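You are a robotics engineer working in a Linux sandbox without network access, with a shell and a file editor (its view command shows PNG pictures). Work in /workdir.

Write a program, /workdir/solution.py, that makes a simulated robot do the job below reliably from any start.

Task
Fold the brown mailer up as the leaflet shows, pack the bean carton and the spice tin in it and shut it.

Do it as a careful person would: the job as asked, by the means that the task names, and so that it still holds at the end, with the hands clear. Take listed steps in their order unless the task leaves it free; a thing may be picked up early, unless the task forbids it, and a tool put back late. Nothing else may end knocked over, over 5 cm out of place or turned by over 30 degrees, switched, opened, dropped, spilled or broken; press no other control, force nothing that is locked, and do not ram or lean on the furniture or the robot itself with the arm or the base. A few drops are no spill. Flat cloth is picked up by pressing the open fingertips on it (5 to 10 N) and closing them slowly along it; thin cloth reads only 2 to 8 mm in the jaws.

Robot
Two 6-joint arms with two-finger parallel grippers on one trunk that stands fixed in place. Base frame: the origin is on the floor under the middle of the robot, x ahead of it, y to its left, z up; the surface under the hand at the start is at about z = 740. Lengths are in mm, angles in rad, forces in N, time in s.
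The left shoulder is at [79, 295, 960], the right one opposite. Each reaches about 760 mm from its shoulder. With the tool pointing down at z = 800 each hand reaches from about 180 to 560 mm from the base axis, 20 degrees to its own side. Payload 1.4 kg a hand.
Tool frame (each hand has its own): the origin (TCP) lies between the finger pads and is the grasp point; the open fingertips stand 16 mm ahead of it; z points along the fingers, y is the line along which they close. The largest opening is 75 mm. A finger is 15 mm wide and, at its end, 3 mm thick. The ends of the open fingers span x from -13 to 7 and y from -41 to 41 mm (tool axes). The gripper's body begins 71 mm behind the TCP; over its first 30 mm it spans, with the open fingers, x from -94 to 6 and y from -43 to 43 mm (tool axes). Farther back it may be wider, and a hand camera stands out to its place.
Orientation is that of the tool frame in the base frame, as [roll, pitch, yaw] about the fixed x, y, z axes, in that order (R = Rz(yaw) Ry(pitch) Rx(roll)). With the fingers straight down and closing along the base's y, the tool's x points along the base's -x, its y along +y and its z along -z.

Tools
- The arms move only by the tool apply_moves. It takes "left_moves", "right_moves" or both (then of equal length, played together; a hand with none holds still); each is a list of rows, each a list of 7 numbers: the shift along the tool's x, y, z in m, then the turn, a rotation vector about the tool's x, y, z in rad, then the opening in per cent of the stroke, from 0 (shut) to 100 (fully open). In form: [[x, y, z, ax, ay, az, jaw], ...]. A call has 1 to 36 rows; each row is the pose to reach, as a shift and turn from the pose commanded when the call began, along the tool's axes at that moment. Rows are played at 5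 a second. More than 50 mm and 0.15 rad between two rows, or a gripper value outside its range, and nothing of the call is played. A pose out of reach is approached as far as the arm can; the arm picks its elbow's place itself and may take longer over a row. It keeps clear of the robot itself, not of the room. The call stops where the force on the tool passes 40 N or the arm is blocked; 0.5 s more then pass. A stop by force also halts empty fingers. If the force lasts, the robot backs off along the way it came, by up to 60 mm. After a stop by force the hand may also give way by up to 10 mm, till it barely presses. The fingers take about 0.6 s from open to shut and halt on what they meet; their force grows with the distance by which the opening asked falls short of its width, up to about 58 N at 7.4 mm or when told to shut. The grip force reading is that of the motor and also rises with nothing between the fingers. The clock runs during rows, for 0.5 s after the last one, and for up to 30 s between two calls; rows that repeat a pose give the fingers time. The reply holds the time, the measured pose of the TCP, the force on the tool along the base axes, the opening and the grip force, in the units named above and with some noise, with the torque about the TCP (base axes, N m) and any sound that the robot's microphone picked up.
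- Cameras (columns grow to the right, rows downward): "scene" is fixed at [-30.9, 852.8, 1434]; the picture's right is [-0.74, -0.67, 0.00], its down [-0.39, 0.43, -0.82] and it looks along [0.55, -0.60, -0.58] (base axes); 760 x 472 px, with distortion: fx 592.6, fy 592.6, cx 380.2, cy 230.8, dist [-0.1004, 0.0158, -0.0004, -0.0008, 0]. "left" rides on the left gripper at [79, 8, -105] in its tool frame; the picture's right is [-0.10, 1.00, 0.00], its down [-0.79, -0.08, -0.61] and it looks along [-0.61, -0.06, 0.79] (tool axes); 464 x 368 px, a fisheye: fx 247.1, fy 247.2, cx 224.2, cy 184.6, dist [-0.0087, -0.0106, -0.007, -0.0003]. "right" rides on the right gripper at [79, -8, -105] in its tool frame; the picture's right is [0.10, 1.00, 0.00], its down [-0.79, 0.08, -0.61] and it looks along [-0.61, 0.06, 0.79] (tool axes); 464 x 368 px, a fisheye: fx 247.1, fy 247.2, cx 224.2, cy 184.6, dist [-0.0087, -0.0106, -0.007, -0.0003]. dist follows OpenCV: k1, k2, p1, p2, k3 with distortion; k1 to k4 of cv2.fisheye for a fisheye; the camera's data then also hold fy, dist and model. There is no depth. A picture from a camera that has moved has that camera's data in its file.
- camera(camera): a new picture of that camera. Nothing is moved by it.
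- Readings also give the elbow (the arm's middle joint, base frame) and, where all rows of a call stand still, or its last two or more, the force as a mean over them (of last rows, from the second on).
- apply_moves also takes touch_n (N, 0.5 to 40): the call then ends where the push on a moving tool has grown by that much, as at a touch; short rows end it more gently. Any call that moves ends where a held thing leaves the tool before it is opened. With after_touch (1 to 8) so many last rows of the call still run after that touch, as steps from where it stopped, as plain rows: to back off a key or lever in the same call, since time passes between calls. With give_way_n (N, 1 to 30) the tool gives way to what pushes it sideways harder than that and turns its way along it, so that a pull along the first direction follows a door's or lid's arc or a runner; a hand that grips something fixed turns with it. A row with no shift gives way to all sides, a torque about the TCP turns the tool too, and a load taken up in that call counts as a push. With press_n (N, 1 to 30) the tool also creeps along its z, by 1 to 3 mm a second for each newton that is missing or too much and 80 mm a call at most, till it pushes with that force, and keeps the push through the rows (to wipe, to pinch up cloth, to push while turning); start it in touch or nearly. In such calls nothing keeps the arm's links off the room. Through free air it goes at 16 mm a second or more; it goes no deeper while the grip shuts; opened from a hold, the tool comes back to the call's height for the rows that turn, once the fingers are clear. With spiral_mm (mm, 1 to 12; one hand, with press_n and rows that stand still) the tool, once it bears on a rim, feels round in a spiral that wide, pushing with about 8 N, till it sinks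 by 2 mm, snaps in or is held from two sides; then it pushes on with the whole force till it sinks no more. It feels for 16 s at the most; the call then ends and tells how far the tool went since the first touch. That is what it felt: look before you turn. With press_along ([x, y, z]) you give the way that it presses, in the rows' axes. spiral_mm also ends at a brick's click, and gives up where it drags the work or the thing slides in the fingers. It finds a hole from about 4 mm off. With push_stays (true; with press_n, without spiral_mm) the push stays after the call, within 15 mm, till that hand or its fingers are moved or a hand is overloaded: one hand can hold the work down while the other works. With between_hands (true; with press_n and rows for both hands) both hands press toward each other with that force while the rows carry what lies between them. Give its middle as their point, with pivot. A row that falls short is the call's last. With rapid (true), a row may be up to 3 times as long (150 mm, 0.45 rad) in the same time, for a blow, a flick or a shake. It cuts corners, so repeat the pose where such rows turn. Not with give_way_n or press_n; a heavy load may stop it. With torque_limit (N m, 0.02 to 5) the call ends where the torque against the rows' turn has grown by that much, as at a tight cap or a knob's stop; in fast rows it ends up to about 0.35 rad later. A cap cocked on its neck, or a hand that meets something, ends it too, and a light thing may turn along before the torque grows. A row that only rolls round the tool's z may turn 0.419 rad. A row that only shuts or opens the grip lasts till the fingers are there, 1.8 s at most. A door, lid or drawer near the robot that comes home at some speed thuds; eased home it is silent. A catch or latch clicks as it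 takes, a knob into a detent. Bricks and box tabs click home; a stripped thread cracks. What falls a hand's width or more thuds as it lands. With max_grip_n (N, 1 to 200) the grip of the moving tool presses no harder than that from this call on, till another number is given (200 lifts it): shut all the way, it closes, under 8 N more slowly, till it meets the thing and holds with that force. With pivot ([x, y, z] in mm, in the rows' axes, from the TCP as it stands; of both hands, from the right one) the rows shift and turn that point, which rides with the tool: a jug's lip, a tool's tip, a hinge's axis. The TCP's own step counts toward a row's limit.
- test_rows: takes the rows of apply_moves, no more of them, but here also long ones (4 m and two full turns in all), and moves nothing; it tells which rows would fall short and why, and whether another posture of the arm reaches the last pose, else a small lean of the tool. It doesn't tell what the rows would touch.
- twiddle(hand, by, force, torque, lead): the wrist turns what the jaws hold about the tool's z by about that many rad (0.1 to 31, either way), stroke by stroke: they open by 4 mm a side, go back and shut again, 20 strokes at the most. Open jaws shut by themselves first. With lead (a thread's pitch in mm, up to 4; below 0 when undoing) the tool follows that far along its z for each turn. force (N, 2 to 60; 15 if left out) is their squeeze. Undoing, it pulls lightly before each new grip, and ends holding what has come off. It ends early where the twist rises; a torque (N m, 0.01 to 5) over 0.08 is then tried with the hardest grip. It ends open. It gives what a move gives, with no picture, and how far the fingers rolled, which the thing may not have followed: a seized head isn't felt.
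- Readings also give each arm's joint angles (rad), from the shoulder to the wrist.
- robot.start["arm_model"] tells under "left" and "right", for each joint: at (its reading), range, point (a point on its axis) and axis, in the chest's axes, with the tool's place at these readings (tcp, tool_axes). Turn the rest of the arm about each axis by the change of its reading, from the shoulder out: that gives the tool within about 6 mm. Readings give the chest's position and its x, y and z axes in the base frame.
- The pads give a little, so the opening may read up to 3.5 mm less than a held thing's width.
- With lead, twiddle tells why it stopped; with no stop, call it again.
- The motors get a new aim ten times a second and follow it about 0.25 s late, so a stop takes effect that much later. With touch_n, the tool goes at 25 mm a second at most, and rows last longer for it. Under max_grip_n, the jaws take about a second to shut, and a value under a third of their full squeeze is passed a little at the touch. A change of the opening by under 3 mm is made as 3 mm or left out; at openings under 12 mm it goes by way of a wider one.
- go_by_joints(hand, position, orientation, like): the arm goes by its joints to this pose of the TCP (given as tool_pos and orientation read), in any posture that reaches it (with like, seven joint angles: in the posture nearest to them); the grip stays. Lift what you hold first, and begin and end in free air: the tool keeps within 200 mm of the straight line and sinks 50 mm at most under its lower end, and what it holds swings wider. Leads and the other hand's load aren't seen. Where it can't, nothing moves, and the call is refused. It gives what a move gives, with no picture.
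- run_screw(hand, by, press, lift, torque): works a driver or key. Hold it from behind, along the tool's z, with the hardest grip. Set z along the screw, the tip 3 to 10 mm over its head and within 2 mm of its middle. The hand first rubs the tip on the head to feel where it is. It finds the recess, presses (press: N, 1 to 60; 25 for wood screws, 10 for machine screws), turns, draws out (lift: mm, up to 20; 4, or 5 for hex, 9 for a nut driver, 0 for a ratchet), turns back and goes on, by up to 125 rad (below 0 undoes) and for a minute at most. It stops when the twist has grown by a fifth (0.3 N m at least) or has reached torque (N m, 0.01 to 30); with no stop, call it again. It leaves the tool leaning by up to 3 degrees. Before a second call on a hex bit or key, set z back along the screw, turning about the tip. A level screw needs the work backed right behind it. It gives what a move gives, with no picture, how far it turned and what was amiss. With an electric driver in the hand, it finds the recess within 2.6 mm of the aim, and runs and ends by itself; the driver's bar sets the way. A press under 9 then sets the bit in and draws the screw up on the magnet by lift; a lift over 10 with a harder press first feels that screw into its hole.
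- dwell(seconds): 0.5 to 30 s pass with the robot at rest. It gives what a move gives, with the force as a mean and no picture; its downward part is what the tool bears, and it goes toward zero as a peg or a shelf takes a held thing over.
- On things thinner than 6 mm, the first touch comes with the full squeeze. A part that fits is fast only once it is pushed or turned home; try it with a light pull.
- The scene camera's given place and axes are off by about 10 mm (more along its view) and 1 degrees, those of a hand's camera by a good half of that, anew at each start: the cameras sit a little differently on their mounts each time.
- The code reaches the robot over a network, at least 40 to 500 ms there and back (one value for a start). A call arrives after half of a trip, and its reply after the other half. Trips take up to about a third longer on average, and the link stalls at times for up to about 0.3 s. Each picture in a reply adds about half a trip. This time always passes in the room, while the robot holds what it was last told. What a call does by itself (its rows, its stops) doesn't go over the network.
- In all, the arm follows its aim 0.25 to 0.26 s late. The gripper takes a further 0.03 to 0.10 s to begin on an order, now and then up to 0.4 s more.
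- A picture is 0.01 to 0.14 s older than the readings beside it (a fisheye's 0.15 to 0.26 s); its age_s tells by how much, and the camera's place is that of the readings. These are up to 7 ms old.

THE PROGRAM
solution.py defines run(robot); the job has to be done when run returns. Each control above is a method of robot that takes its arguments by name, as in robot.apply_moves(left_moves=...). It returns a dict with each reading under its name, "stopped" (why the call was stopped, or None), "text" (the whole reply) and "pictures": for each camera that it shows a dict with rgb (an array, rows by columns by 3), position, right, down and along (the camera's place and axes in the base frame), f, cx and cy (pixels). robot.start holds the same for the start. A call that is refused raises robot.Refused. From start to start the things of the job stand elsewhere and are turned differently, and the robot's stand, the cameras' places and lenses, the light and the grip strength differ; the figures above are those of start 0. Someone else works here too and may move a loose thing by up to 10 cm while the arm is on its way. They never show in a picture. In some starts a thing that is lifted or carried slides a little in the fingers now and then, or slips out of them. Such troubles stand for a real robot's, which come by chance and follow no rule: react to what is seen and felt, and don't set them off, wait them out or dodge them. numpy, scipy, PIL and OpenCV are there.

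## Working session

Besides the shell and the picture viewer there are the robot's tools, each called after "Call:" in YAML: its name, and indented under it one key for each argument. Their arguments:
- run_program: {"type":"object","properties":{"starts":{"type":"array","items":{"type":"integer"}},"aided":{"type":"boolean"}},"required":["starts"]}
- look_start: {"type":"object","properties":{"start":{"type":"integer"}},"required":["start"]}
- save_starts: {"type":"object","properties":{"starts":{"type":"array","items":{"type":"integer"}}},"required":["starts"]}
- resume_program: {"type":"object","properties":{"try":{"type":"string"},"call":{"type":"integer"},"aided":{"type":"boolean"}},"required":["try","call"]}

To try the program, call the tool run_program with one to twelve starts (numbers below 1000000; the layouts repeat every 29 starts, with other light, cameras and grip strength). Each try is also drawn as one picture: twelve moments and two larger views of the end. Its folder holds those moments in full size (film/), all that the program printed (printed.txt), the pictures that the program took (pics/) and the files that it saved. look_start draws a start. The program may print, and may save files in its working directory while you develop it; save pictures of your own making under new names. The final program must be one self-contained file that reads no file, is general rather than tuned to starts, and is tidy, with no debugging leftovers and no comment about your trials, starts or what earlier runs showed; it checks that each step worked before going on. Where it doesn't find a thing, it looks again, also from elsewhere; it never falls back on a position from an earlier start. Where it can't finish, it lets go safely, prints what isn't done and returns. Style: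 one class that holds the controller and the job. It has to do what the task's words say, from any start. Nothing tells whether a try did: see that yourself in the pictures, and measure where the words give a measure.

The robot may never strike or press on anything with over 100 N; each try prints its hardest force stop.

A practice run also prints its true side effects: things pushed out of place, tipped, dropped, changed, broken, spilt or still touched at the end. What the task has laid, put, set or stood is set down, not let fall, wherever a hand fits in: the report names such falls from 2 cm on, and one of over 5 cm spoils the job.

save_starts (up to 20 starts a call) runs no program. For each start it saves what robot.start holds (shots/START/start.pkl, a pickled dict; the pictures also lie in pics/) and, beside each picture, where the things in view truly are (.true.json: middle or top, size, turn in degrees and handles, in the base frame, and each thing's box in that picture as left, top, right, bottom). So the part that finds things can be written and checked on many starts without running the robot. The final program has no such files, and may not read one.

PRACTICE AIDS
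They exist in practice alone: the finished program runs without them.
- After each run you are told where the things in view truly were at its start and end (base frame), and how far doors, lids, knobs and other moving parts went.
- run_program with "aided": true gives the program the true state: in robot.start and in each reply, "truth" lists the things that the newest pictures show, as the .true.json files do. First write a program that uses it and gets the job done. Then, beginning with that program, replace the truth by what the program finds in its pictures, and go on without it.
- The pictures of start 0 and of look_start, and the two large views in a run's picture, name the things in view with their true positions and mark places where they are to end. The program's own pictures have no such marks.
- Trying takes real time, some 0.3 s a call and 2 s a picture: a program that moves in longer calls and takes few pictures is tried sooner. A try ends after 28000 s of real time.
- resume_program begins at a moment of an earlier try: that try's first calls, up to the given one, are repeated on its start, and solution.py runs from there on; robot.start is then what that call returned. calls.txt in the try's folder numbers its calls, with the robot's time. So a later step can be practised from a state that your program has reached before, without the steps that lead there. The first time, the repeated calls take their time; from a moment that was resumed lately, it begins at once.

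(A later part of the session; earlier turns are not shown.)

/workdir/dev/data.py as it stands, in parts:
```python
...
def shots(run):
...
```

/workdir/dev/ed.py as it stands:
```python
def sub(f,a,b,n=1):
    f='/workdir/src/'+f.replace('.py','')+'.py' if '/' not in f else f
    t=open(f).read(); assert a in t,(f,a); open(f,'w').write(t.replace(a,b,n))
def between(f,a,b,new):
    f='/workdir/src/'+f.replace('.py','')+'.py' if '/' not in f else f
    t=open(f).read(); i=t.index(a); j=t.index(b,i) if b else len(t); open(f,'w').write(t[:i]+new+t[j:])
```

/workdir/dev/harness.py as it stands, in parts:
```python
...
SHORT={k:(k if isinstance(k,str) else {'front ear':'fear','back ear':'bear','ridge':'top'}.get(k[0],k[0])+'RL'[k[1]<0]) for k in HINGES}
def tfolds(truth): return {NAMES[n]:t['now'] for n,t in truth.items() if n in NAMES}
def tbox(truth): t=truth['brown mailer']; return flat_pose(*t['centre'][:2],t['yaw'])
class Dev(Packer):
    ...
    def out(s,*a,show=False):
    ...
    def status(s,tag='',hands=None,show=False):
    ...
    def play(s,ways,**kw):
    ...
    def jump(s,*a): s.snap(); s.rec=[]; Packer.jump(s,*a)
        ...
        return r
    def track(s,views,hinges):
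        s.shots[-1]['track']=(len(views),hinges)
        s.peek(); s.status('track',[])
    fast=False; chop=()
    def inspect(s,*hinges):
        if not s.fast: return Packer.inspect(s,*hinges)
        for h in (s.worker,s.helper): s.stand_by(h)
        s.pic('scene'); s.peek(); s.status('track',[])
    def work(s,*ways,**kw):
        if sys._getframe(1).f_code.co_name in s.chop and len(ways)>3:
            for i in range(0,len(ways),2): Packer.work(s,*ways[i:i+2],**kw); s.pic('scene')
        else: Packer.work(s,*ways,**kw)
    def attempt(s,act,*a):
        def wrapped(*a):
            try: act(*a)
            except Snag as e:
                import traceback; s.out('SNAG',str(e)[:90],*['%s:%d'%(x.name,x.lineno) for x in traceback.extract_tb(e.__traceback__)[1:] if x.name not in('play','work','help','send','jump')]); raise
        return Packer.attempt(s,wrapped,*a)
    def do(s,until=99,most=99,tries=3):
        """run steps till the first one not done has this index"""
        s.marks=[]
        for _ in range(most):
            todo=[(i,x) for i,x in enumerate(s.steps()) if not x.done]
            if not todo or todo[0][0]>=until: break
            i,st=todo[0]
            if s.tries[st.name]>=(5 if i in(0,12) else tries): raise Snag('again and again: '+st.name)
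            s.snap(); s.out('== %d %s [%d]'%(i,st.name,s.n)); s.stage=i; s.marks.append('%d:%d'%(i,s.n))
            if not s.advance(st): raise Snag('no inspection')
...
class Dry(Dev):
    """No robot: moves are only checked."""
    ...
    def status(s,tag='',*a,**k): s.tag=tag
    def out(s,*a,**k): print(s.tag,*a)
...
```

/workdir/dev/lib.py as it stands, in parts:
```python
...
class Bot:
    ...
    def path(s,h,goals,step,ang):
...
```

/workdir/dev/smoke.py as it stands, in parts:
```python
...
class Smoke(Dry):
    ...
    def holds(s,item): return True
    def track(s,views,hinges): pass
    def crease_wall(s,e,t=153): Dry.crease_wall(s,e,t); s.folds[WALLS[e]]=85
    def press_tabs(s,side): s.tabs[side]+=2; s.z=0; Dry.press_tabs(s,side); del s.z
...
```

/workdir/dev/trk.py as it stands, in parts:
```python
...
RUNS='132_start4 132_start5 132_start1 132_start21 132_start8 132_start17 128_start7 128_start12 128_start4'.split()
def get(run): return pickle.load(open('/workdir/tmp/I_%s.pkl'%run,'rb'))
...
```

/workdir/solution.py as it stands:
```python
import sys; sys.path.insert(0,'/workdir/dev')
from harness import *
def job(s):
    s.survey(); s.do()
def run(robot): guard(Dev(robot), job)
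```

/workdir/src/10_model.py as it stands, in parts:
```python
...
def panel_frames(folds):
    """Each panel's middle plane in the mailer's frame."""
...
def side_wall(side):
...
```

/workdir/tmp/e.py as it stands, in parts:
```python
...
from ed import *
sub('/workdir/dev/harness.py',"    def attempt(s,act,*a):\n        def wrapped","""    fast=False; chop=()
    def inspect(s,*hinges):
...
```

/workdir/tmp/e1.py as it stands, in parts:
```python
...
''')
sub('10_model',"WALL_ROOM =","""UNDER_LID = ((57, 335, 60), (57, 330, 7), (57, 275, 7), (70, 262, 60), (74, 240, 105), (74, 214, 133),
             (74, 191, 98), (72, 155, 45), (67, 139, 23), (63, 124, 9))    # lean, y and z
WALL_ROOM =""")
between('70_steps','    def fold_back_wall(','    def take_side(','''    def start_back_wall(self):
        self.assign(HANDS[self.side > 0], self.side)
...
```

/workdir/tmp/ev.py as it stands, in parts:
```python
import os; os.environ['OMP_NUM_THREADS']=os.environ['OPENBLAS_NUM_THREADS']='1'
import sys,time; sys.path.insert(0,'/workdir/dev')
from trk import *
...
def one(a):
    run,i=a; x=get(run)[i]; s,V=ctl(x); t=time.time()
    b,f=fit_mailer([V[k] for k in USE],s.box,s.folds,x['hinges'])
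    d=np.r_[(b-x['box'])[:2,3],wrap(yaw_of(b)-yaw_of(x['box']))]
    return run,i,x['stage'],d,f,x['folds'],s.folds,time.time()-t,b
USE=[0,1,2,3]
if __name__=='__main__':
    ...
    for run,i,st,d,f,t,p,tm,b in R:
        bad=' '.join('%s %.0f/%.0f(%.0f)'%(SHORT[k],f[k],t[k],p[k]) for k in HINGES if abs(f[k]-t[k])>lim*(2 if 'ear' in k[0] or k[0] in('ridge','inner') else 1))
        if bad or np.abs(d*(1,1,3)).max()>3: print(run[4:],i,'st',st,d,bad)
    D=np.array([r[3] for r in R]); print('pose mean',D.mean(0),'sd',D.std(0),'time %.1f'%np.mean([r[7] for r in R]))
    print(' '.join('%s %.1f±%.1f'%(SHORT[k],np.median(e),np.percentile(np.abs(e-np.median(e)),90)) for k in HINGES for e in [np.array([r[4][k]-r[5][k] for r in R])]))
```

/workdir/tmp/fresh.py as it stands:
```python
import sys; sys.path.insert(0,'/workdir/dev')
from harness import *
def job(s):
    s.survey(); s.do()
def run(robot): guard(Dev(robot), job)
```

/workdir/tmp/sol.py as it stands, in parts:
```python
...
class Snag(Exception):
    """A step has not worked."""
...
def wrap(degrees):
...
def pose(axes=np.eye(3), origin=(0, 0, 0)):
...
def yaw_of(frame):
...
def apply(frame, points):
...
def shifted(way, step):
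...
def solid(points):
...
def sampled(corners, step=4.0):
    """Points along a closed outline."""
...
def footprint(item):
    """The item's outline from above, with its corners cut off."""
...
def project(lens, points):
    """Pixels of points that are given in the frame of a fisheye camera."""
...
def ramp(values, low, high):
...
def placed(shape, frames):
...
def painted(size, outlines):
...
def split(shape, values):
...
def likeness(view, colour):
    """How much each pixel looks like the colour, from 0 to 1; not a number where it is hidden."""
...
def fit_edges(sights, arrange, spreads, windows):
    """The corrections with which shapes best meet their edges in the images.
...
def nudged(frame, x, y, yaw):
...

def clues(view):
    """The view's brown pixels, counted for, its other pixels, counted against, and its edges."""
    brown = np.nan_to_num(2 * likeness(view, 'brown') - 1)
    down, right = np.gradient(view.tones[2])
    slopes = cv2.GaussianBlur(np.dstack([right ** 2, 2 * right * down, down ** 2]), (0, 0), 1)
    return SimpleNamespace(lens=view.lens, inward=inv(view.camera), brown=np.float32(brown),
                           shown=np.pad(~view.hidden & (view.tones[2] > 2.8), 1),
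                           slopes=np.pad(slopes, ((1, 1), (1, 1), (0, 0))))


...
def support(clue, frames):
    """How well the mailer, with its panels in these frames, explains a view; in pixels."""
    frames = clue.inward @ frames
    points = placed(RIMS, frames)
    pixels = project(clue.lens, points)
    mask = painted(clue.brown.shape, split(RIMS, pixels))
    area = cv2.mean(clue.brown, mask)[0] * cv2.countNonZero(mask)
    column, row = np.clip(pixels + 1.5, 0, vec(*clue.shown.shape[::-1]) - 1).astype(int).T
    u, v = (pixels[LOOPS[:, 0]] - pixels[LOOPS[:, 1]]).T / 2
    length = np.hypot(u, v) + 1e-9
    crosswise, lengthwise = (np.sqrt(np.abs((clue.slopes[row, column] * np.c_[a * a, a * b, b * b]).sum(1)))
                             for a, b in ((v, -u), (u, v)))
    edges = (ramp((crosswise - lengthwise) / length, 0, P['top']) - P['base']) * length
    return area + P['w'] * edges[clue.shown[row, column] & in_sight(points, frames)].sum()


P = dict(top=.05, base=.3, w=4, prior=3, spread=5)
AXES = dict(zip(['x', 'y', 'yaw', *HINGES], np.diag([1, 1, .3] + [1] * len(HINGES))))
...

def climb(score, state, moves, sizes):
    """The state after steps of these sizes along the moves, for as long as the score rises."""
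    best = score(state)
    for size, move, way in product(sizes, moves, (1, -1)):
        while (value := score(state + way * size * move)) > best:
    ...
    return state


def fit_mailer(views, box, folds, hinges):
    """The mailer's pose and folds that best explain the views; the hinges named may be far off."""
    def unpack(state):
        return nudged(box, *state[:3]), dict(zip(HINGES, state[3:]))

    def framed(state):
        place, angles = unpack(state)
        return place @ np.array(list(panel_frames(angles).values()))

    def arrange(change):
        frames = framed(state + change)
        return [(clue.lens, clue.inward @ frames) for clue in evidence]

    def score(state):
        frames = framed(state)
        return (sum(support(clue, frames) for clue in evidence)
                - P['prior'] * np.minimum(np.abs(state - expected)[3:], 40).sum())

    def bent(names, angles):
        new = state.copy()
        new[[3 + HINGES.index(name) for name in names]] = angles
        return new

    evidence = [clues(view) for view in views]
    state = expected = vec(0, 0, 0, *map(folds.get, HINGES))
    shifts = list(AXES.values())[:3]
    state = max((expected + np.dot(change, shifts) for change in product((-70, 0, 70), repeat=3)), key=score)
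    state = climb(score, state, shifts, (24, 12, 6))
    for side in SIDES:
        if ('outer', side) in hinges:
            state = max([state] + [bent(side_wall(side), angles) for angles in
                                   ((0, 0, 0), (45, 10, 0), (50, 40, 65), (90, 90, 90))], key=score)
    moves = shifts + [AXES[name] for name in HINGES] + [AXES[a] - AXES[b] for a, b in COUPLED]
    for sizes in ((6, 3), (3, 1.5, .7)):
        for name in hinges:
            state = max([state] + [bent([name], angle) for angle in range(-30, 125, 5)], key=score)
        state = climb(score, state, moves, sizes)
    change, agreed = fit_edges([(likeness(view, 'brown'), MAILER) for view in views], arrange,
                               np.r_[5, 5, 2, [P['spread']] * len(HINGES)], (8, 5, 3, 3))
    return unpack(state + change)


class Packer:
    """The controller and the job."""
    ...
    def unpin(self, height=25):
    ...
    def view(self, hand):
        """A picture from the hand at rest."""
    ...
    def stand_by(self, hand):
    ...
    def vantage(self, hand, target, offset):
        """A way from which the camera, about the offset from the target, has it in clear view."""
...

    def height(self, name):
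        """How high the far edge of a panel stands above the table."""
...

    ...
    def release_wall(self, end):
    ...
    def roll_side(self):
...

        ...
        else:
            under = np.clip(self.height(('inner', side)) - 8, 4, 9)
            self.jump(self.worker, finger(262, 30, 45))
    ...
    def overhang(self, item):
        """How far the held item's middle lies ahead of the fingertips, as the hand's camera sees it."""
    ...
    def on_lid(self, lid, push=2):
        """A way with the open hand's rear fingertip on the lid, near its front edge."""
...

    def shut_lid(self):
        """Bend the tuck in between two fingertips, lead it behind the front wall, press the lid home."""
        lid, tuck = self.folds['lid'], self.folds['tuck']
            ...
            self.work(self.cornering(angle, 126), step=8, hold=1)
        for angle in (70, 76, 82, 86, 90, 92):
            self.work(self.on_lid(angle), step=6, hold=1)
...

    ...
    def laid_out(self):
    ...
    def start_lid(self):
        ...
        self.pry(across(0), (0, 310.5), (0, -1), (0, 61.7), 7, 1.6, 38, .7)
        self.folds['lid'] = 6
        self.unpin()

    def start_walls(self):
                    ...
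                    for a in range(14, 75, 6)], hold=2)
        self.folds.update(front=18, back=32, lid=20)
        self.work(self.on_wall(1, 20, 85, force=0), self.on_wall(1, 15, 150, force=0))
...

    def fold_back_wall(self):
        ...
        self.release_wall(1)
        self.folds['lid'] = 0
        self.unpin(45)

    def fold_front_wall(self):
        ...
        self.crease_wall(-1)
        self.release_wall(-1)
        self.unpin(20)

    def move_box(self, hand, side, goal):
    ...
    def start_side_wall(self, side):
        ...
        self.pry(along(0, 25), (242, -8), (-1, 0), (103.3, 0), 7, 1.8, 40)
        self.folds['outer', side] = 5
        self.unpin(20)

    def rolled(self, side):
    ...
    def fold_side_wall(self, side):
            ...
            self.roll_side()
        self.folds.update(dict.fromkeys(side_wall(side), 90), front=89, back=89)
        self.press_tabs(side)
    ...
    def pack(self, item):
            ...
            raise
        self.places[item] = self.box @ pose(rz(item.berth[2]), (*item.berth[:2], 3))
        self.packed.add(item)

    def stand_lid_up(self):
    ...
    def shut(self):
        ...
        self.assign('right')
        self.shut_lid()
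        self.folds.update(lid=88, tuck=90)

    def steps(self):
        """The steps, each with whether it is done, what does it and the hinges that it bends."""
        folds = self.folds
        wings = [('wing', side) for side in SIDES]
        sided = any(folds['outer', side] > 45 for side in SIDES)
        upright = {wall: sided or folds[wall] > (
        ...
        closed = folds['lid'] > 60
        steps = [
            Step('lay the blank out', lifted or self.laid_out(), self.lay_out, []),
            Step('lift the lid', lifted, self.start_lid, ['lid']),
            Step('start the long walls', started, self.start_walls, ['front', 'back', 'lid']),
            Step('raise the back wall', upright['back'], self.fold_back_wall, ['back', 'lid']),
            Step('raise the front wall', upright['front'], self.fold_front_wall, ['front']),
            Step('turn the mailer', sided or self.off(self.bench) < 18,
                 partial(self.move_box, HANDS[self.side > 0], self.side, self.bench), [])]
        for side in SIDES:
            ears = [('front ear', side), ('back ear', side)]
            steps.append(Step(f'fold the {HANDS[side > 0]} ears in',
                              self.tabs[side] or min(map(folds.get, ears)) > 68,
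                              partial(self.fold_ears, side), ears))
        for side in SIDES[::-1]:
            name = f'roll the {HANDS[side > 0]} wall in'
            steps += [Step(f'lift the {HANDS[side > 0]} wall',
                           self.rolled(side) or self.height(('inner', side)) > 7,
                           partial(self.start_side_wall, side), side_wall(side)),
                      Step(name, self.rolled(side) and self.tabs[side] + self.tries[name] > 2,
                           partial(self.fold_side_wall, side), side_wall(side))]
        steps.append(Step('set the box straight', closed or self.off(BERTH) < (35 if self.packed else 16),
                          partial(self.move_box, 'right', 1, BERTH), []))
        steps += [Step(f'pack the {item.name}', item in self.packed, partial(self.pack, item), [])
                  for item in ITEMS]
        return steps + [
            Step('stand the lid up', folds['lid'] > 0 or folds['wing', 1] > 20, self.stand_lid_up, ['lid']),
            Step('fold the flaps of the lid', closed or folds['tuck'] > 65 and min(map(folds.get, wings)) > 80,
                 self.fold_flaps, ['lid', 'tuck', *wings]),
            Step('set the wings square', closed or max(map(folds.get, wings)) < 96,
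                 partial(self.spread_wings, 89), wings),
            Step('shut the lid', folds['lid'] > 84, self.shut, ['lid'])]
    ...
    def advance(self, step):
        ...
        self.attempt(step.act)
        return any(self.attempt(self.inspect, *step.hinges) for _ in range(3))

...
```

```bash
cd /workdir; python - <<'E'
import sys; sys.path.insert(0,'/workdir/dev')
from ed import *
between('25_track',"P = dict(top","def climb","")
sub('25_track',"(ramp((crosswise - lengthwise) / length, 0, P['top']) - P['base']) * length","(ramp((crosswise - lengthwise) / length, 0, .05) - .3) * length")
sub('25_track',"P['w'] * edges","4 * edges")
between('25_track',"def fit_mailer",None,'''def fit_mailer(views, box, folds, hinges):
    """The mailer's pose and folds that best explain the views, and the share of edges that agree.

    It may lie a hand's width from the box given; of its folds, only the hinges named may differ.
    """
    def unpack(state):
        return nudged(box, *state[:3] * (1, 1, .3)), {**folds, **dict(zip(hinges, state[3:]))}

    def framed(state):
        place, angles = unpack(state)
        return place @ np.array(list(panel_frames(angles).values()))

    def score(state):
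        frames = framed(state)
        doubt = 3 * np.minimum(np.abs(state - expected)[3:], 40).sum()
        return sum(support(clue, frames) for clue in evidence) - doubt

    def bent(angles):
        return np.r_[state[:3], [angles.get(name, old) for name, old in zip(hinges, state[3:])]]

    def arrange(change):
        frames = framed(state + change)
        return [(clue.lens, clue.inward @ frames) for clue in evidence]

    evidence, expected = list(map(clues, views)), vec(0, 0, 0, *map(folds.get, hinges))
    shifts, bends = np.split(np.eye(len(expected)), [3])
    state = max((expected + shift @ shifts for shift in product((-70, 0, 70), repeat=3)), key=score)
    state = climb(score, state, shifts, (24, 12, 6))
    for side in SIDES:
        state = max([state] + [bent(dict(zip(side_wall(side), angles))) for angles in ROLLS], key=score)
    moves = [*shifts, *bends] + [bends[hinges.index(PANELS[name][0])] - bend
                                 for name, bend in zip(hinges, bends) if PANELS[name][0] in hinges]
    for sizes in ((6, 3), (3, 1.5)):
        for name in hinges:
            state = max([state] + [bent({name: angle}) for angle in range(-30, 125, 5)], key=score)
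        state = climb(score, state, moves, sizes)
    change, agreed = fit_edges([(likeness(view, 'brown'), MAILER) for view in views], arrange,
                               np.full(len(state), 5.0), (8, 5, 3, 3))
    return *unpack(state + change), agreed


def shown_inside(item, view, box):
    """How much of the item's colour the view shows in the open box, as a share of the item's top."""
    opening, top = (project(view.lens, apply(inv(view.camera) @ box, points)) for points in (
        sampled(PANELS['floor'][3] * .9) + 66 * UP, solid(footprint(item)) + item.size[2] * UP))
    coloured = likeness(view, item.colour)[painted(view.hidden.shape, [opening]) > 0] > .6
    return coloured.sum() / cv2.contourArea(np.float32(top))
''')
sub('25_track',"\n\n\ndef clues(","""
ROLLS = ((0, 0, 0), (45, 10, 0), (50, 40, 65), (90, 90, 90))       # how a side wall may come to rest


def clues(""")
between('40_look',"    def inspect(","    def height(",'''    def view_mailer(self):
        """Views of the whole mailer from both sides."""
        points = apply(self.box, placed(MAILER, list(panel_frames(self.folds).values())))
        middle, views = (points.min(0) + points.max(0)) / 2, []
        for hand, side in zip(HANDS, SIDES):
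            self.stand_by(HANDS[side > 0])
            for x, y, z in ((-170, 90, 360), (-100, 260, 375)):
                offset = vec(max(x, 250 - middle[0]), side * y, TABLE + z - middle[2])
                self.jump(hand, self.vantage(hand, middle, offset))
                self.play({hand: [shifted(self.arms[hand].way, self.arms[hand].shift)]}, hold=1)
                views.append(self.view(hand))
        return views

    def inspect(self, hinges):
        """See where the mailer is, how these hinges stand and what lies in it."""
        for _ in range(2):
            expected, views = self.box, self.view_mailer()
            box, folds, agreed = fit_mailer(views, self.box, self.folds, hinges)
            if agreed < .35:
                box, folds, agreed = fit_mailer(views, self.box, self.folds, HINGES)
            if agreed < .25:
                raise Snag('the mailer is not to be made out')
            self.box, self.folds = box, folds
            if self.off(expected) < 60:
                break
        for side in filter(self.rolled, SIDES):
            self.folds.update(dict.fromkeys([*side_wall(side), *ears(side), *WALLS.values()], 89.7))
        self.packed |= {item for item, place in self.places.items() if place is None and self.rolled(1)
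                        and max(shown_inside(item, view, self.box) for view in views) > .2}

''')
sub('10_model','''def between(''','''def ears(side):
    return [(f'{wall} ear', side) for wall in WALLS.values()]


def between(''')
sub('70_steps',"""        self.places[item] = self.box @ pose(rz(item.berth[2]), (*item.berth[:2], 3))
        self.packed.add(item)
""","")
sub('70_steps',"        self.folds['lid'] = 0\n","        self.folds.update({('back ear', side): -12 for side in SIDES}, lid=0)\n")
sub('70_steps',"        self.release_wall(-1)\n","        self.release_wall(-1)\n        self.folds.update({('front ear', side): -28 for side in SIDES})\n")
sub('70_steps',"        self.folds['outer', side] = 5\n","        self.folds.update({('outer', side): 3, ('ridge', side): 12})\n")
sub('70_steps',"self.folds['lid'] = 6\n        self.unpin()","self.folds['lid'] = 9\n        self.unpin()")
sub('70_steps',"front=18, back=32, lid=20","front=18, back=32, lid=24")
sub('70_steps',"self.folds.update(dict.fromkeys(side_wall(side), 90), front=89, back=89)","self.folds.update(dict.fromkeys([*side_wall(side), *ears(side), *WALLS.values()], 89.7))")
between('70_steps',"        steps = [\n","    def attempt",'''        steps = [
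            Step('lay the blank out', lifted or self.laid_out(), self.lay_out, []),
            Step('lift the lid', lifted, self.start_lid, ['lid']),
            Step('start the long walls', started, self.start_walls, [*walls, 'lid']),
            Step('raise the back wall', upright['back'], self.fold_back_wall, [*walls, 'lid']),
            Step('raise the front wall', upright['front'], self.fold_front_wall, walls),
            Step('turn the mailer', sided or self.off(self.bench) < 18,
                 partial(self.move_box, HANDS[self.side > 0], self.side, self.bench), walls)]
        steps += [Step(f'fold the {HANDS[side > 0]} ears in', min(map(folds.get, ears(side))) > 68,
                       partial(self.fold_ears, side), walls + ears(side)) for side in SIDES]
        for side in SIDES[::-1]:
            name = f'roll the {HANDS[side > 0]} wall in'
            steps += [Step(f'lift the {HANDS[side > 0]} wall',
                           folds['outer', side] > 30 or self.height(('inner', side)) > 9,
                           partial(self.start_side_wall, side), side_wall(side)[:2]),
                      Step(name, self.rolled(side) and self.tabs[side] + self.tries[name] > 2,
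                           partial(self.fold_side_wall, side), walls + ears(side) + side_wall(side))]
        steps.append(Step('set the box straight', closed or self.off(BERTH) < (35 if self.packed else 16),
                          partial(self.move_box, 'right', 1, BERTH), ['lid']))
        steps += [Step(f'pack the {item.name}', item in self.packed, partial(self.pack, item), ['lid'])
                  for item in ITEMS]
        return steps + [
            Step('stand the lid up', folds['lid'] > 0 or folds['wing', 1] > 20, self.stand_lid_up, ['lid']),
            Step('fold the flaps of the lid', closed or folds['tuck'] > 65 and min(map(folds.get, wings)) > 80,
                 self.fold_flaps, top),
            Step('set the wings square', closed or max(map(folds.get, wings)) < 96,
                 partial(self.spread_wings, 89), top),
            Step('shut the lid', folds['lid'] > 84, self.shut, top)]

''')
sub('70_steps',"        wings = [('wing', side) for side in SIDES]\n","        walls, wings = list(WALLS.values()), [('wing', side) for side in SIDES]\n        top = ['lid', 'tuck', *wings]\n")
sub('70_steps',"self.inspect, *step.hinges","self.inspect, step.hinges")
E
cd tmp; python - <<'E'
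t=open('ev.py').read()
t=t.replace("""    b,f=fit_mailer([V[k] for k in USE],s.box,s.folds,x['hinges'])
""","""    st=x['stage']; H=s.steps()[st].hinges; F=dict(s.folds)
    for k in HINGES:
        if k not in H and abs(F[k]-x['folds'][k])>3: F[k]=x['folds'][k]
    if st in(8,10): F['ridge',st-9]=12
    rng=np.random.default_rng(i); a=rng.uniform(0,7)
    b,f,ag=fit_mailer([V[k] for k in USE],nudged(s.box,OFF*np.cos(a),OFF*np.sin(a),OFF*rng.uniform(-.3,.3)),F,H)
    s.folds=f; e={n:s.height(k) for n,k in (('htuck','tuck'),('hR',('inner',1)),('hL',('inner',-1)))}; s.folds=x['folds']
    f['info']='ag %.2f '%ag+' '.join('%s %.0f/%.0f'%(n,e[n],s.height(k)) for n,k,z in (('htuck','tuck',1),('hR',('inner',1),10),('hL',('inner',-1),8)) if z==st); f['ag']=ag
""").replace("USE=[0,1,2,3]","USE=[0,1,2,3]; OFF=0").replace("if bad or np.abs(d*(1,1,3)).max()>3: print(run[4:],i,'st',st,d,bad)","if bad or np.abs(d*(1,1,3)).max()>4 or st in(1,8,10,18) and not OFF or f['ag']<.5: print(run[4:],i,'st',st,d,bad,f['info'])")
t=t.replace("for k in HINGES if abs(f[k]-t[k])","for k in HINGES if not(st in(9,11) and t['outer',st-10]>80 and f['outer',st-10]>80 and sum(f[n] for n in side_wall(st-10))>250) and abs(f[k]-t[k])")
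t=t.replace("for e in [np.array([r[4][k]-r[5][k] for r in R])]","for e in [np.array([r[4][k]-r[5][k] for r in R if r[4][k]!=r[6][k] and r[4][k]!=r[5][k]]or[0])]")
open('ev.py','w').write(t)
E
time python ev.py 132_start4 132_start5 132_start1 132_start21 132_start8 132_start17 128_start7 128_start12
```

```text
start4 2 st 1 [ 0.  -1.4  0.6]  ag 0.81 htuck 23/22
start4 9 st 8 [ 2.  -2.2  0.2]  ag 0.66 hL 25/22
start4 12 st 10 [ 1.1 -2.  -0.4]  ag 0.66 hR 28/21
start5 3 st 1 [-1.  -1.1  0.8]  ag 0.85 htuck 30/28
start5 10 st 8 [ 1.3 -1.9  0.2]  ag 0.69 hL 25/24
start5 12 st 10 [ 0.1 -1.8  0.5]  ag 0.75 hR 27/23
start1 1 st 1 [ 1.1  0.1 -0.5]  ag 0.83 htuck 11/11
start1 2 st 1 [ 2.   0.1 -0.5]  ag 0.84 htuck 45/45
start21 3 st 1 [0.9 0.9 0.4]  ag 0.87 htuck 33/33
start21 10 st 8 [ 3.4 -0.6  0.1]  ag 0.72 hL 26/22
start21 11 st 9 [ 2.5 -0.3  0.5] topL 57/33(33) innerL 47/72(72) ag 0.68 
start21 12 st 9 [ 2.9 -1.7  0.3] fearL 93/83(83) topL 24/43(43) innerL 87/72(72) ag 0.72 
start8 2 st 1 [0.4 0.1 0.4]  ag 0.83 htuck 35/33
start8 9 st 8 [2.5 0.4 0.4]  ag 0.68 hL 28/26
start8 11 st 10 [ 1.4 -0.3  0.3]  ag 0.73 hR 27/23
start17 2 st 1 [-2.5 -0.   0.6]  ag 0.84 htuck 24/21
start17 9 st 8 [-0.2 -0.3  0.4]  ag 0.70 hL 21/20
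start17 11 st 10 [-0.3  0.4 -0.2]  ag 0.71 hR 22/17
start17 19 st 18 [-0.9 -0.5  0.2] lid 97/87(87) tuck 108/93(93) ag 0.68 
start7 2 st 1 [-0.9 -1.7 -0.1]  ag 0.82 htuck 10/12
start7 3 st 1 [-0.  -1.3  0.2]  ag 0.80 htuck 40/41
start7 5 st 3 [ 1.3 -0.8  0.1] lid -6/-2(-2) ag 0.69 
start7 10 st 8 [ 1.5 -0.5  0.5]  ag 0.67 hL 23/22
start7 12 st 10 [ 1.1 -1.   0.4]  ag 0.66 hR 5/1
start7 13 st 10 [ 1.2 -0.5  0.3]  ag 0.69 hR 27/21
start12 0 st 0 [-53.2 -40.7  14.2]  ag 0.07 
start12 2 st 1 [-0.2  0.1  0. ]  ag 0.83 htuck 37/35
start12 9 st 8 [3.3 0.5 0.2]  ag 0.63 hL 26/23
start12 11 st 10 [2.6 0.4 0.3]  ag 0.63 hR 7/1
start12 12 st 10 [2.2 0.5 0.1]  ag 0.63 hR 29/22
start12 14 st 10 [1.7 0.  0.2] topR 72/81(81) ag 0.64 hR 4/2
pose mean [ 0.6 -0.8  0.4] sd [4.8 3.5 1.2] time 1.8
front 0.4±1.6 back 0.1±0.7 lid -0.0±1.5 tuck -0.2±2.4 fearR 0.1±12.7 fearL -0.1±6.5 bearR 0.1±10.0 bearL 0.1±12.3 wingR -0.0±1.2 wingL 0.1±1.5 outerR 0.1±1.4 outerL 0.1±2.1 topR 0.1±9.1 topL 0.1±10.1 innerR 0.0±5.6 innerL -0.2±10.5
real	2m6.111s
user	4m6.714s
sys	0m2.031s
```

```bash
cd /workdir/tmp; python - <<'E'
import sys; sys.path.insert(0,'/workdir/dev')
from trk import *
x=get('128_start12')[0]; b=x['state']['box']; print((b-x['box'])[:2,3],wrap(yaw_of(b)-yaw_of(x['box'])))
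for r in RUNS[:6]:
    for x in get(r):
        b=x['state']['box']
        if x['stage']==0: print(r,(b-x['box'])[:2,3],round(wrap(yaw_of(b)-yaw_of(x['box']))),end='; ')
E
time python ev.py OFF=100 132_start4 132_start17 132_start1
```

```text
[ 1. -1.] 60.0
132_start4 [1. 1.] -5; 132_start4 [5. 1.] -3; 132_start5 [ 1. -2.] -5; 132_start5 [0. 0.] 0; 132_start5 [5. 1.] -3; 132_start1 [2. 1.] 0; 132_start21 [-6.  5.] -5; 132_start21 [6. 2.] -6; 132_start21 [ 1. -0.] -1; 132_start8 [3. 1.] -4; 132_start8 [1. 1.] 0; 132_start17 [31. -5.] -1; 132_start17 [ 5. -2.] -1; start4 8 st 7 [ 1.2 -1.7  0.1] fearL 7/81(81) ag 0.65 
start17 19 st 18 [-0.9 -0.5  0.2] lid 97/87(87) tuck 106/93(93) ag 0.69 
pose mean [ 0.5 -0.7  0.2] sd [1.5 0.7 0.4] time 2.0
front 0.4±1.4 back -0.1±0.8 lid -0.1±1.7 tuck -0.3±2.4 fearR 0.1±8.4 fearL -0.1±27.2 bearR 0.1±4.5 bearL -0.1±15.1 wingR 0.0±1.3 wingL 0.1±1.6 outerR 0.1±1.1 outerL 0.1±2.0 topR 0.2±5.6 topL 0.1±4.9 innerR 0.1±7.7 innerL -0.2±4.8
real	0m51.354s
user	1m38.623s
sys	0m1.064s
```

```bash
cd /workdir; python - <<'E'
import sys; sys.path.insert(0,'/workdir/dev')
from ed import *
sub('25_track',"    state = max((expected + shift @ shifts for shift in product((-70, 0, 70), repeat=3)), key=score)\n",
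"    grid = product((-70, 0, 70), (-70, 0, 70), range(-140, 141, 70))\n    state = max((expected + shift @ shifts for shift in grid), key=score)\n")
sub('70_steps',"self.height(('inner', side)) > 9","self.height(('inner', side)) > 13")
sub('50_job',"self.height(('inner', side)) - 8, 4, 9","self.height(('inner', side)) - 13, 4, 9")
sub('60_close','''    def shut_lid(self):
        """Bend the tuck in between two fingertips, lead it behind the front wall, press the lid home."""''','''    def lead_tuck(self):
        """Bend the tuck in between two fingertips, and bring the lid down till it is behind the front wall."""''')
between('60_close',"        for angle in (70, 76, 82, 86, 90, 92):",None,'''
    def press_lid(self):
        for angle, push in ((70, 2), (76, 2), (82, 2), (86, 3), (90, 4), (92, 5), (92, 7)):
            self.work(self.on_lid(angle, push), step=6, hold=1)
        self.work(self.on_lid(85, 0), step=4, hold=2)
        self.work(self.on_lid(60, 0), hold=5)
''')
sub('70_steps',"""        self.shut_lid()
        self.folds.update(lid=88, tuck=90)""","""        if self.folds['lid'] < 60:
            self.lead_tuck()
        else:
            self.jump(self.worker, self.on_lid(self.folds['lid'] - 20, 0))
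        self.press_lid()
        self.folds.update(lid=90, tuck=90)""")
between('/workdir/dev/harness.py',"    def track(s,views,hinges):","    def work(s,",'''    chop=()
    def view_mailer(s):
        V=Packer.view_mailer(s); s.shots[-1]['track']=(len(V),s.hinges); return V
    def inspect(s,hinges):
        s.hinges=hinges; Packer.inspect(s,hinges)
        if 'brown mailer' in s.truth:
            b=s.toff@tbox(s.truth); t=tfolds(s.truth)
            s.status('track',[]); s.out('   seen off (%.0f %.0f %.1f)'%(*(s.box-b)[:2,3],wrap(yaw_of(s.box)-yaw_of(b))),*['%s %.0f/%.0f'%(SHORT[k],s.folds[k],t[k]) for k in t if k in hinges or abs(s.folds[k]-t[k])>6],*[i.name[-3:] for i in s.packed])
''')
sub('/workdir/dev/harness.py',"(5 if i in(0,12) else tries)","TRIES")
sub('/workdir/dev/smoke.py',"    def track(s,views,hinges): pass\n","    def inspect(s,hinges=()): Packer.view_mailer(s)\n    def overhang(s,i): return 0\n    def pack(s,i): Dry.pack(s,i); s.packed.add(i)\n")
E
cd tmp; time python ../dev/smoke.py 1 4 2>&1 | cut -c1-400 | tail; cp fresh.py ../solution.py
```

```text
1 calls 636 jump time 19 pin:988 trunk 151; fold_ear:1374 trunk 165; fold_ear:1375 trunk 165; fold_ear:1376 trunk 171;
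fold_ear:1374 jump: tight left [306.  99. 785.]
4 calls 660 jump time 27 start_walls:1700 J4 5; bend_front:1341 J4 5; raise_wall:1313 J4 2; fold_ear:1374 trunk 172; fold_ear:1375 trunk 173; view_mailer:1121 trunk 89;
real	1m0.075s
user	1m0.117s
sys	0m0.125s
```

Call:
run_program:
  starts: [30,50,33,34,37,36,41,42,43,51,54,56]
  aided: true

```text
start 30: the program ran to its end; ended at 1959 s after 975 calls; force stops 0; side effects: none; picture: runs/133_start30/film.png
truly, at the start (base frame, mm): brown mailer middle [500.0, -110.0, 741.0], turned 6.0 degrees; bean carton middle [385.0, 253.0, 751.0], turned -91.0 degrees; brown mailer inside top [500.0, -106.0, 743.0], turned 6.0 degrees; spice tin middle [363.0, -505.0, 749.0], turned -159.0 degrees; brown mailer left lid wing middle [363.0, 66.0, 741.0], turned to 0.0 degrees (shut 90.0, open 0.0); brown mailer left back ear middle [363.0, -30.0, 741.0], turned to 0.0 degrees (shut 90.0, open 0.0); brown mailer left inner wall middle [290.0, -133.0, 741.0], turned to 0.0 degrees (shut 90.0, open 0.0); brown mailer left wall top middle [326.0, -129.0, 741.0], turned to 0.0 degrees (shut 90.0, open 0.0); brown mailer left outer wall middle [363.0, -125.0, 741.0], turned to 0.0 degrees (shut 90.0, open 0.0); brown mailer lid middle [480.0, 78.0, 741.0], turned to -0.0 degrees (shut 90.0, open 0.0); brown mailer back wall middle [490.0, -15.0, 741.0], turned to -0.0 degrees (shut 90.0, open 0.0); brown mailer tuck flap middle [471.0, 168.0, 741.0], turned to -0.0 degrees (shut 90.0, open 0.0); brown mailer left front ear middle [383.0, -217.0, 741.0], turned to -0.0 degrees (shut 90.0, open 0.0); brown mailer front wall middle [510.0, -205.0, 741.0], turned to 0.0 degrees (shut 90.0, open 0.0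); brown mailer right lid wing middle [597.0, 91.0, 741.0], turned to 0.0 degrees (shut 90.0, open 0.0); brown mailer right back ear middle [617.0, -3.0, 741.0], turned to 0.0 degrees (shut 90.0, open 0.0)
truly, at the end (base frame, mm): brown mailer right wall top middle [425.0, -109.0, 811.0], turned to 74.6 degrees (shut 90.0, open 0.0); brown mailer right lid wing middle [424.0, -94.0, 783.0], turned to 104.7 degrees (shut 90.0, open 0.0); brown mailer right inner wall middle [424.0, -97.0, 779.0], turned to 90.5 degrees (shut 90.0, open 0.0); brown mailer right outer wall middle [425.0, -112.0, 776.0], turned to 88.9 degrees (shut 90.0, open 0.0); brown mailer left wall top middle [408.0, 91.0, 810.0], turned to 88.0 degrees (shut 90.0, open 0.0); brown mailer lid middle [416.0, -9.0, 807.0], turned to 91.1 degrees (shut 90.0, open 0.0); brown mailer left outer wall middle [408.0, 95.0, 776.0], turned to 89.6 degrees (shut 90.0, open 0.0); brown mailer front wall middle [354.0, -14.0, 775.0], turned to 88.2 degrees (shut 90.0, open 0.0); brown mailer tuck flap middle [358.0, -14.0, 774.0], turned to 88.5 degrees (shut 90.0, open 0.0); brown mailer left inner wall middle [408.0, 87.0, 776.0], turned to 91.4 degrees (shut 90.0, open 0.0); brown mailer left lid wing middle [409.0, 83.0, 782.0], turned to 90.4 degrees (shut 90.0, open 0.0); leaflet middle [704.0, 260.0, 873.0], turned -75.0 degrees
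truly, parts that move: brown mailer left lid wing turns from 90 (shut) to 0 (open) degrees: 0 at the start, 0 to 172 on the way, 90.4 at the end; brown mailer left back ear turns from 90 (shut) to 0 (open) degrees: 0 at the start, -33 to 163.2 on the way, 89.5 at the end; brown mailer left inner wall turns from 90 (shut) to 0 (open) degrees: 0 at the start, -1 to 119 on the way, 91.4 at the end; brown mailer left wall top turns from 90 (shut) to 0 (open) degrees: 0 at the start, -0.1 to 89.8 on the way, 88 at the end; brown mailer left outer wall turns from 90 (shut) to 0 (open) degrees: 0 at the start, 0 to 90.7 on the way, 89.6 at the end; brown mailer lid turns from 90 (shut) to 0 (open) degrees: -0 at the start, -32.2 to 91.1 on the way, 91.1 at the end; brown mailer back wall turns from 90 (shut) to 0 (open) degrees: -0 at the start, -0 to 150.2 on the way, 91.1 at the end; brown mailer tuck flap turns from 90 (shut) to 0 (open) degrees: -0 at the start, -1.3 to 131 on the way, 88.5 at the end
Trouble: the bean carton has slipped from the fingers
[975] end | 416 -9 741 -85 wingL=90 bearL=90 innerL=91 topL=88 outerL=90 lid=91 back=91 tuck=88 fearL=90 front=88 wingR=105 bearR=90 fearR=90 outerR=89 topR=75 innerR=90
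0:57 0:97 1:166 2:206 3:253 4:294 5:331 6:356 7:391 8:426 9:466 10:517 11:555 11:611 11:660 12:709 13:734 14:775 15:815 16:841 17:911 18:936

start 50: the program ran to its end; ended at 1531 s after 747 calls; force stops 0; side effects: none; picture: runs/133_start50/film.png
truly, at the start (base frame, mm): brown mailer middle [308.0, -117.0, 741.0], turned -77.0 degrees; bean carton middle [401.0, 372.0, 751.0], turned 126.0 degrees; brown mailer inside top [312.0, -116.0, 743.0], turned -77.0 degrees; spice tin middle [344.0, -510.0, 749.0], turned 125.0 degrees; brown mailer right inner wall middle [356.0, -323.0, 741.0], turned to 0.0 degrees (shut 90.0, open 0.0); leaflet middle [660.0, 287.0, 873.0], turned -72.0 degrees; brown mailer right front ear middle [245.0, -263.0, 741.0], turned to -0.0 degrees (shut 90.0, open 0.0); brown mailer right wall top middle [347.0, -288.0, 741.0], turned to 0.0 degrees (shut 90.0, open 0.0); brown mailer right outer wall middle [339.0, -251.0, 741.0], turned to 0.0 degrees (shut 90.0, open 0.0); brown mailer left inner wall middle [261.0, 89.0, 741.0], turned to 0.0 degrees (shut 90.0, open 0.0); brown mailer right back ear middle [429.0, -220.0, 741.0], turned to 0.0 degrees (shut 90.0, open 0.0); brown mailer front wall middle [215.0, -138.0, 741.0], turned to 0.0 degrees (shut 90.0, open 0.0)
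truly, at the end (base frame, mm): brown mailer middle [308.0, -117.0, 741.0], turned -77.0 degrees; bean carton middle [401.0, 372.0, 751.0], turned 126.0 degrees; brown mailer inside top [312.0, -116.0, 743.0], turned -77.0 degrees; spice tin middle [343.0, -548.0, 749.0], turned 155.0 degrees; brown mailer right outer wall middle [339.0, -251.0, 741.0], turned to 0.0 degrees (shut 90.0, open 0.0); brown mailer right wall top middle [347.0, -288.0, 741.0], turned to 0.0 degrees (shut 90.0, open 0.0); brown mailer right inner wall middle [356.0, -323.0, 741.0], turned to 0.0 degrees (shut 90.0, open 0.0); brown mailer right front ear middle [245.0, -263.0, 741.0], turned to -0.0 degrees (shut 90.0, open 0.0); brown mailer right back ear middle [429.0, -220.0, 741.0], turned to 0.0 degrees (shut 90.0, open 0.0); brown mailer left inner wall middle [261.0, 89.0, 741.0], turned to 0.0 degrees (shut 90.0, open 0.0); brown mailer front wall middle [215.0, -138.0, 741.0], turned to 0.0 degrees (shut 90.0, open 0.0); brown mailer back wall middle [402.0, -96.0, 741.0], turned to -0.0 degrees (shut 90.0, open 0.0); brown mailer left wall top middle [269.0, 53.0, 741.0], turned to 0.0 degrees (shut 90.0, open 0.0); brown mailer right lid wing middle [520.0, -189.0, 741.0], turned to 0.0 degrees (shut 90.0, open 0.0); leaflet middle [660.0, 287.0, 873.0], turned -72.0 degrees; brown mailer left back ear middle [372.0, 28.0, 741.0], turned to 0.0 degrees (shut 90.0, open 0.0)
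truly, parts that move: brown mailer right inner wall turns from 90 (shut) to 0 (open) degrees: 0 at the start, 0 to 0 on the way, 0 at the end; brown mailer right front ear turns from 90 (shut) to 0 (open) degrees: -0 at the start, -0 to -0 on the way, -0 at the end; brown mailer right wall top turns from 90 (shut) to 0 (open) degrees: 0 at the start, 0 to 0 on the way, 0 at the end; brown mailer right outer wall turns from 90 (shut) to 0 (open) degrees: 0 at the start, 0 to 0 on the way, 0 at the end; brown mailer left inner wall turns from 90 (shut) to 0 (open) degrees: 0 at the start, 0 to 0 on the way, 0 at the end; brown mailer right back ear turns from 90 (shut) to 0 (open) degrees: 0 at the start, 0 to 0 on the way, 0 at the end; brown mailer front wall turns from 90 (shut) to 0 (open) degrees: 0 at the start, 0 to 0 on the way, 0 at the end; brown mailer back wall turns from 90 (shut) to 0 (open) degrees: -0 at the start, -0 to -0 on the way, -0 at the end
Trouble: the bean carton cannot be picked up
Trouble: the bean carton cannot be picked up
Trouble: the bean carton cannot be picked up
Trouble: the bean carton cannot be picked up
Trouble: the bean carton cannot be picked up
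SNAG again and again: lay the blank out
[]
[747] end | 308 -117 741 -77 
0:57 0:211 0:345 0:479 0:613

start 33: the program ran to its end; ended at 1667 s after 866 calls; force stops 0; side effects: none; picture: runs/133_start33/film.png
truly, at the start (base frame, mm): brown mailer middle [310.0, -58.0, 741.0], turned -135.0 degrees; bean carton middle [241.0, 250.0, 751.0], turned -81.0 degrees; brown mailer inside top [312.0, -61.0, 743.0], turned -135.0 degrees; spice tin middle [321.0, -505.0, 749.0], turned 67.0 degrees; brown mailer front wall middle [242.0, 10.0, 741.0], turned to 0.0 degrees (shut 90.0, open 0.0); brown mailer left front ear middle [334.0, 99.0, 741.0], turned to -0.0 degrees (shut 90.0, open 0.0); brown mailer left outer wall middle [407.0, 39.0, 741.0], turned to 0.0 degrees (shut 90.0, open 0.0); brown mailer right lid wing middle [360.0, -276.0, 741.0], turned to 0.0 degrees (shut 90.0, open 0.0); brown mailer left wall top middle [434.0, 65.0, 741.0], turned to 0.0 degrees (shut 90.0, open 0.0); brown mailer right back ear middle [285.0, -215.0, 741.0], turned to 0.0 degrees (shut 90.0, open 0.0); brown mailer right front ear middle [153.0, -81.0, 741.0], turned to -0.0 degrees (shut 90.0, open 0.0); brown mailer left inner wall middle [460.0, 91.0, 741.0], turned to 0.0 degrees (shut 90.0, open 0.0); brown mailer back wall middle [377.0, -126.0, 741.0], turned to -0.0 degrees (shut 90.0, open 0.0); brown mailer lid middle [443.0, -192.0, 741.0], turned to -0.0 degrees (shut 90.0, open 0.0); brown mailer right outer wall middle [212.0, -155.0, 741.0], turned to 0.0 degrees (shut 90.0, open 0.0); brown mailer left back ear middle [466.0, -35.0, 741.0], turned to 0.0 degrees (shut 90.0, open 0.0)
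truly, at the end (base frame, mm): brown mailer right wall top middle [433.0, -117.0, 809.0], turned to 91.2 degrees (shut 90.0, open 0.0); brown mailer right lid wing middle [432.0, -109.0, 782.0], turned to 89.1 degrees (shut 90.0, open 0.0); brown mailer right outer wall middle [433.0, -120.0, 776.0], turned to 89.6 degrees (shut 90.0, open 0.0); brown mailer right inner wall middle [432.0, -113.0, 776.0], turned to 88.2 degrees (shut 90.0, open 0.0); brown mailer lid middle [423.0, -17.0, 807.0], turned to 91.1 degrees (shut 90.0, open 0.0); brown mailer left wall top middle [413.0, 82.0, 810.0], turned to 79.8 degrees (shut 90.0, open 0.0); brown mailer front wall middle [361.0, -23.0, 775.0], turned to 89.2 degrees (shut 90.0, open 0.0); brown mailer tuck flap middle [364.0, -23.0, 774.0], turned to 88.6 degrees (shut 90.0, open 0.0); brown mailer left outer wall middle [412.0, 86.0, 776.0], turned to 89.7 degrees (shut 90.0, open 0.0); leaflet middle [610.0, 270.0, 873.0], turned -73.0 degrees; brown mailer left inner wall middle [413.0, 79.0, 777.0], turned to 99.5 degrees (shut 90.0, open 0.0); brown mailer left lid wing middle [414.0, 75.0, 782.0], turned to 89.2 degrees (shut 90.0, open 0.0)
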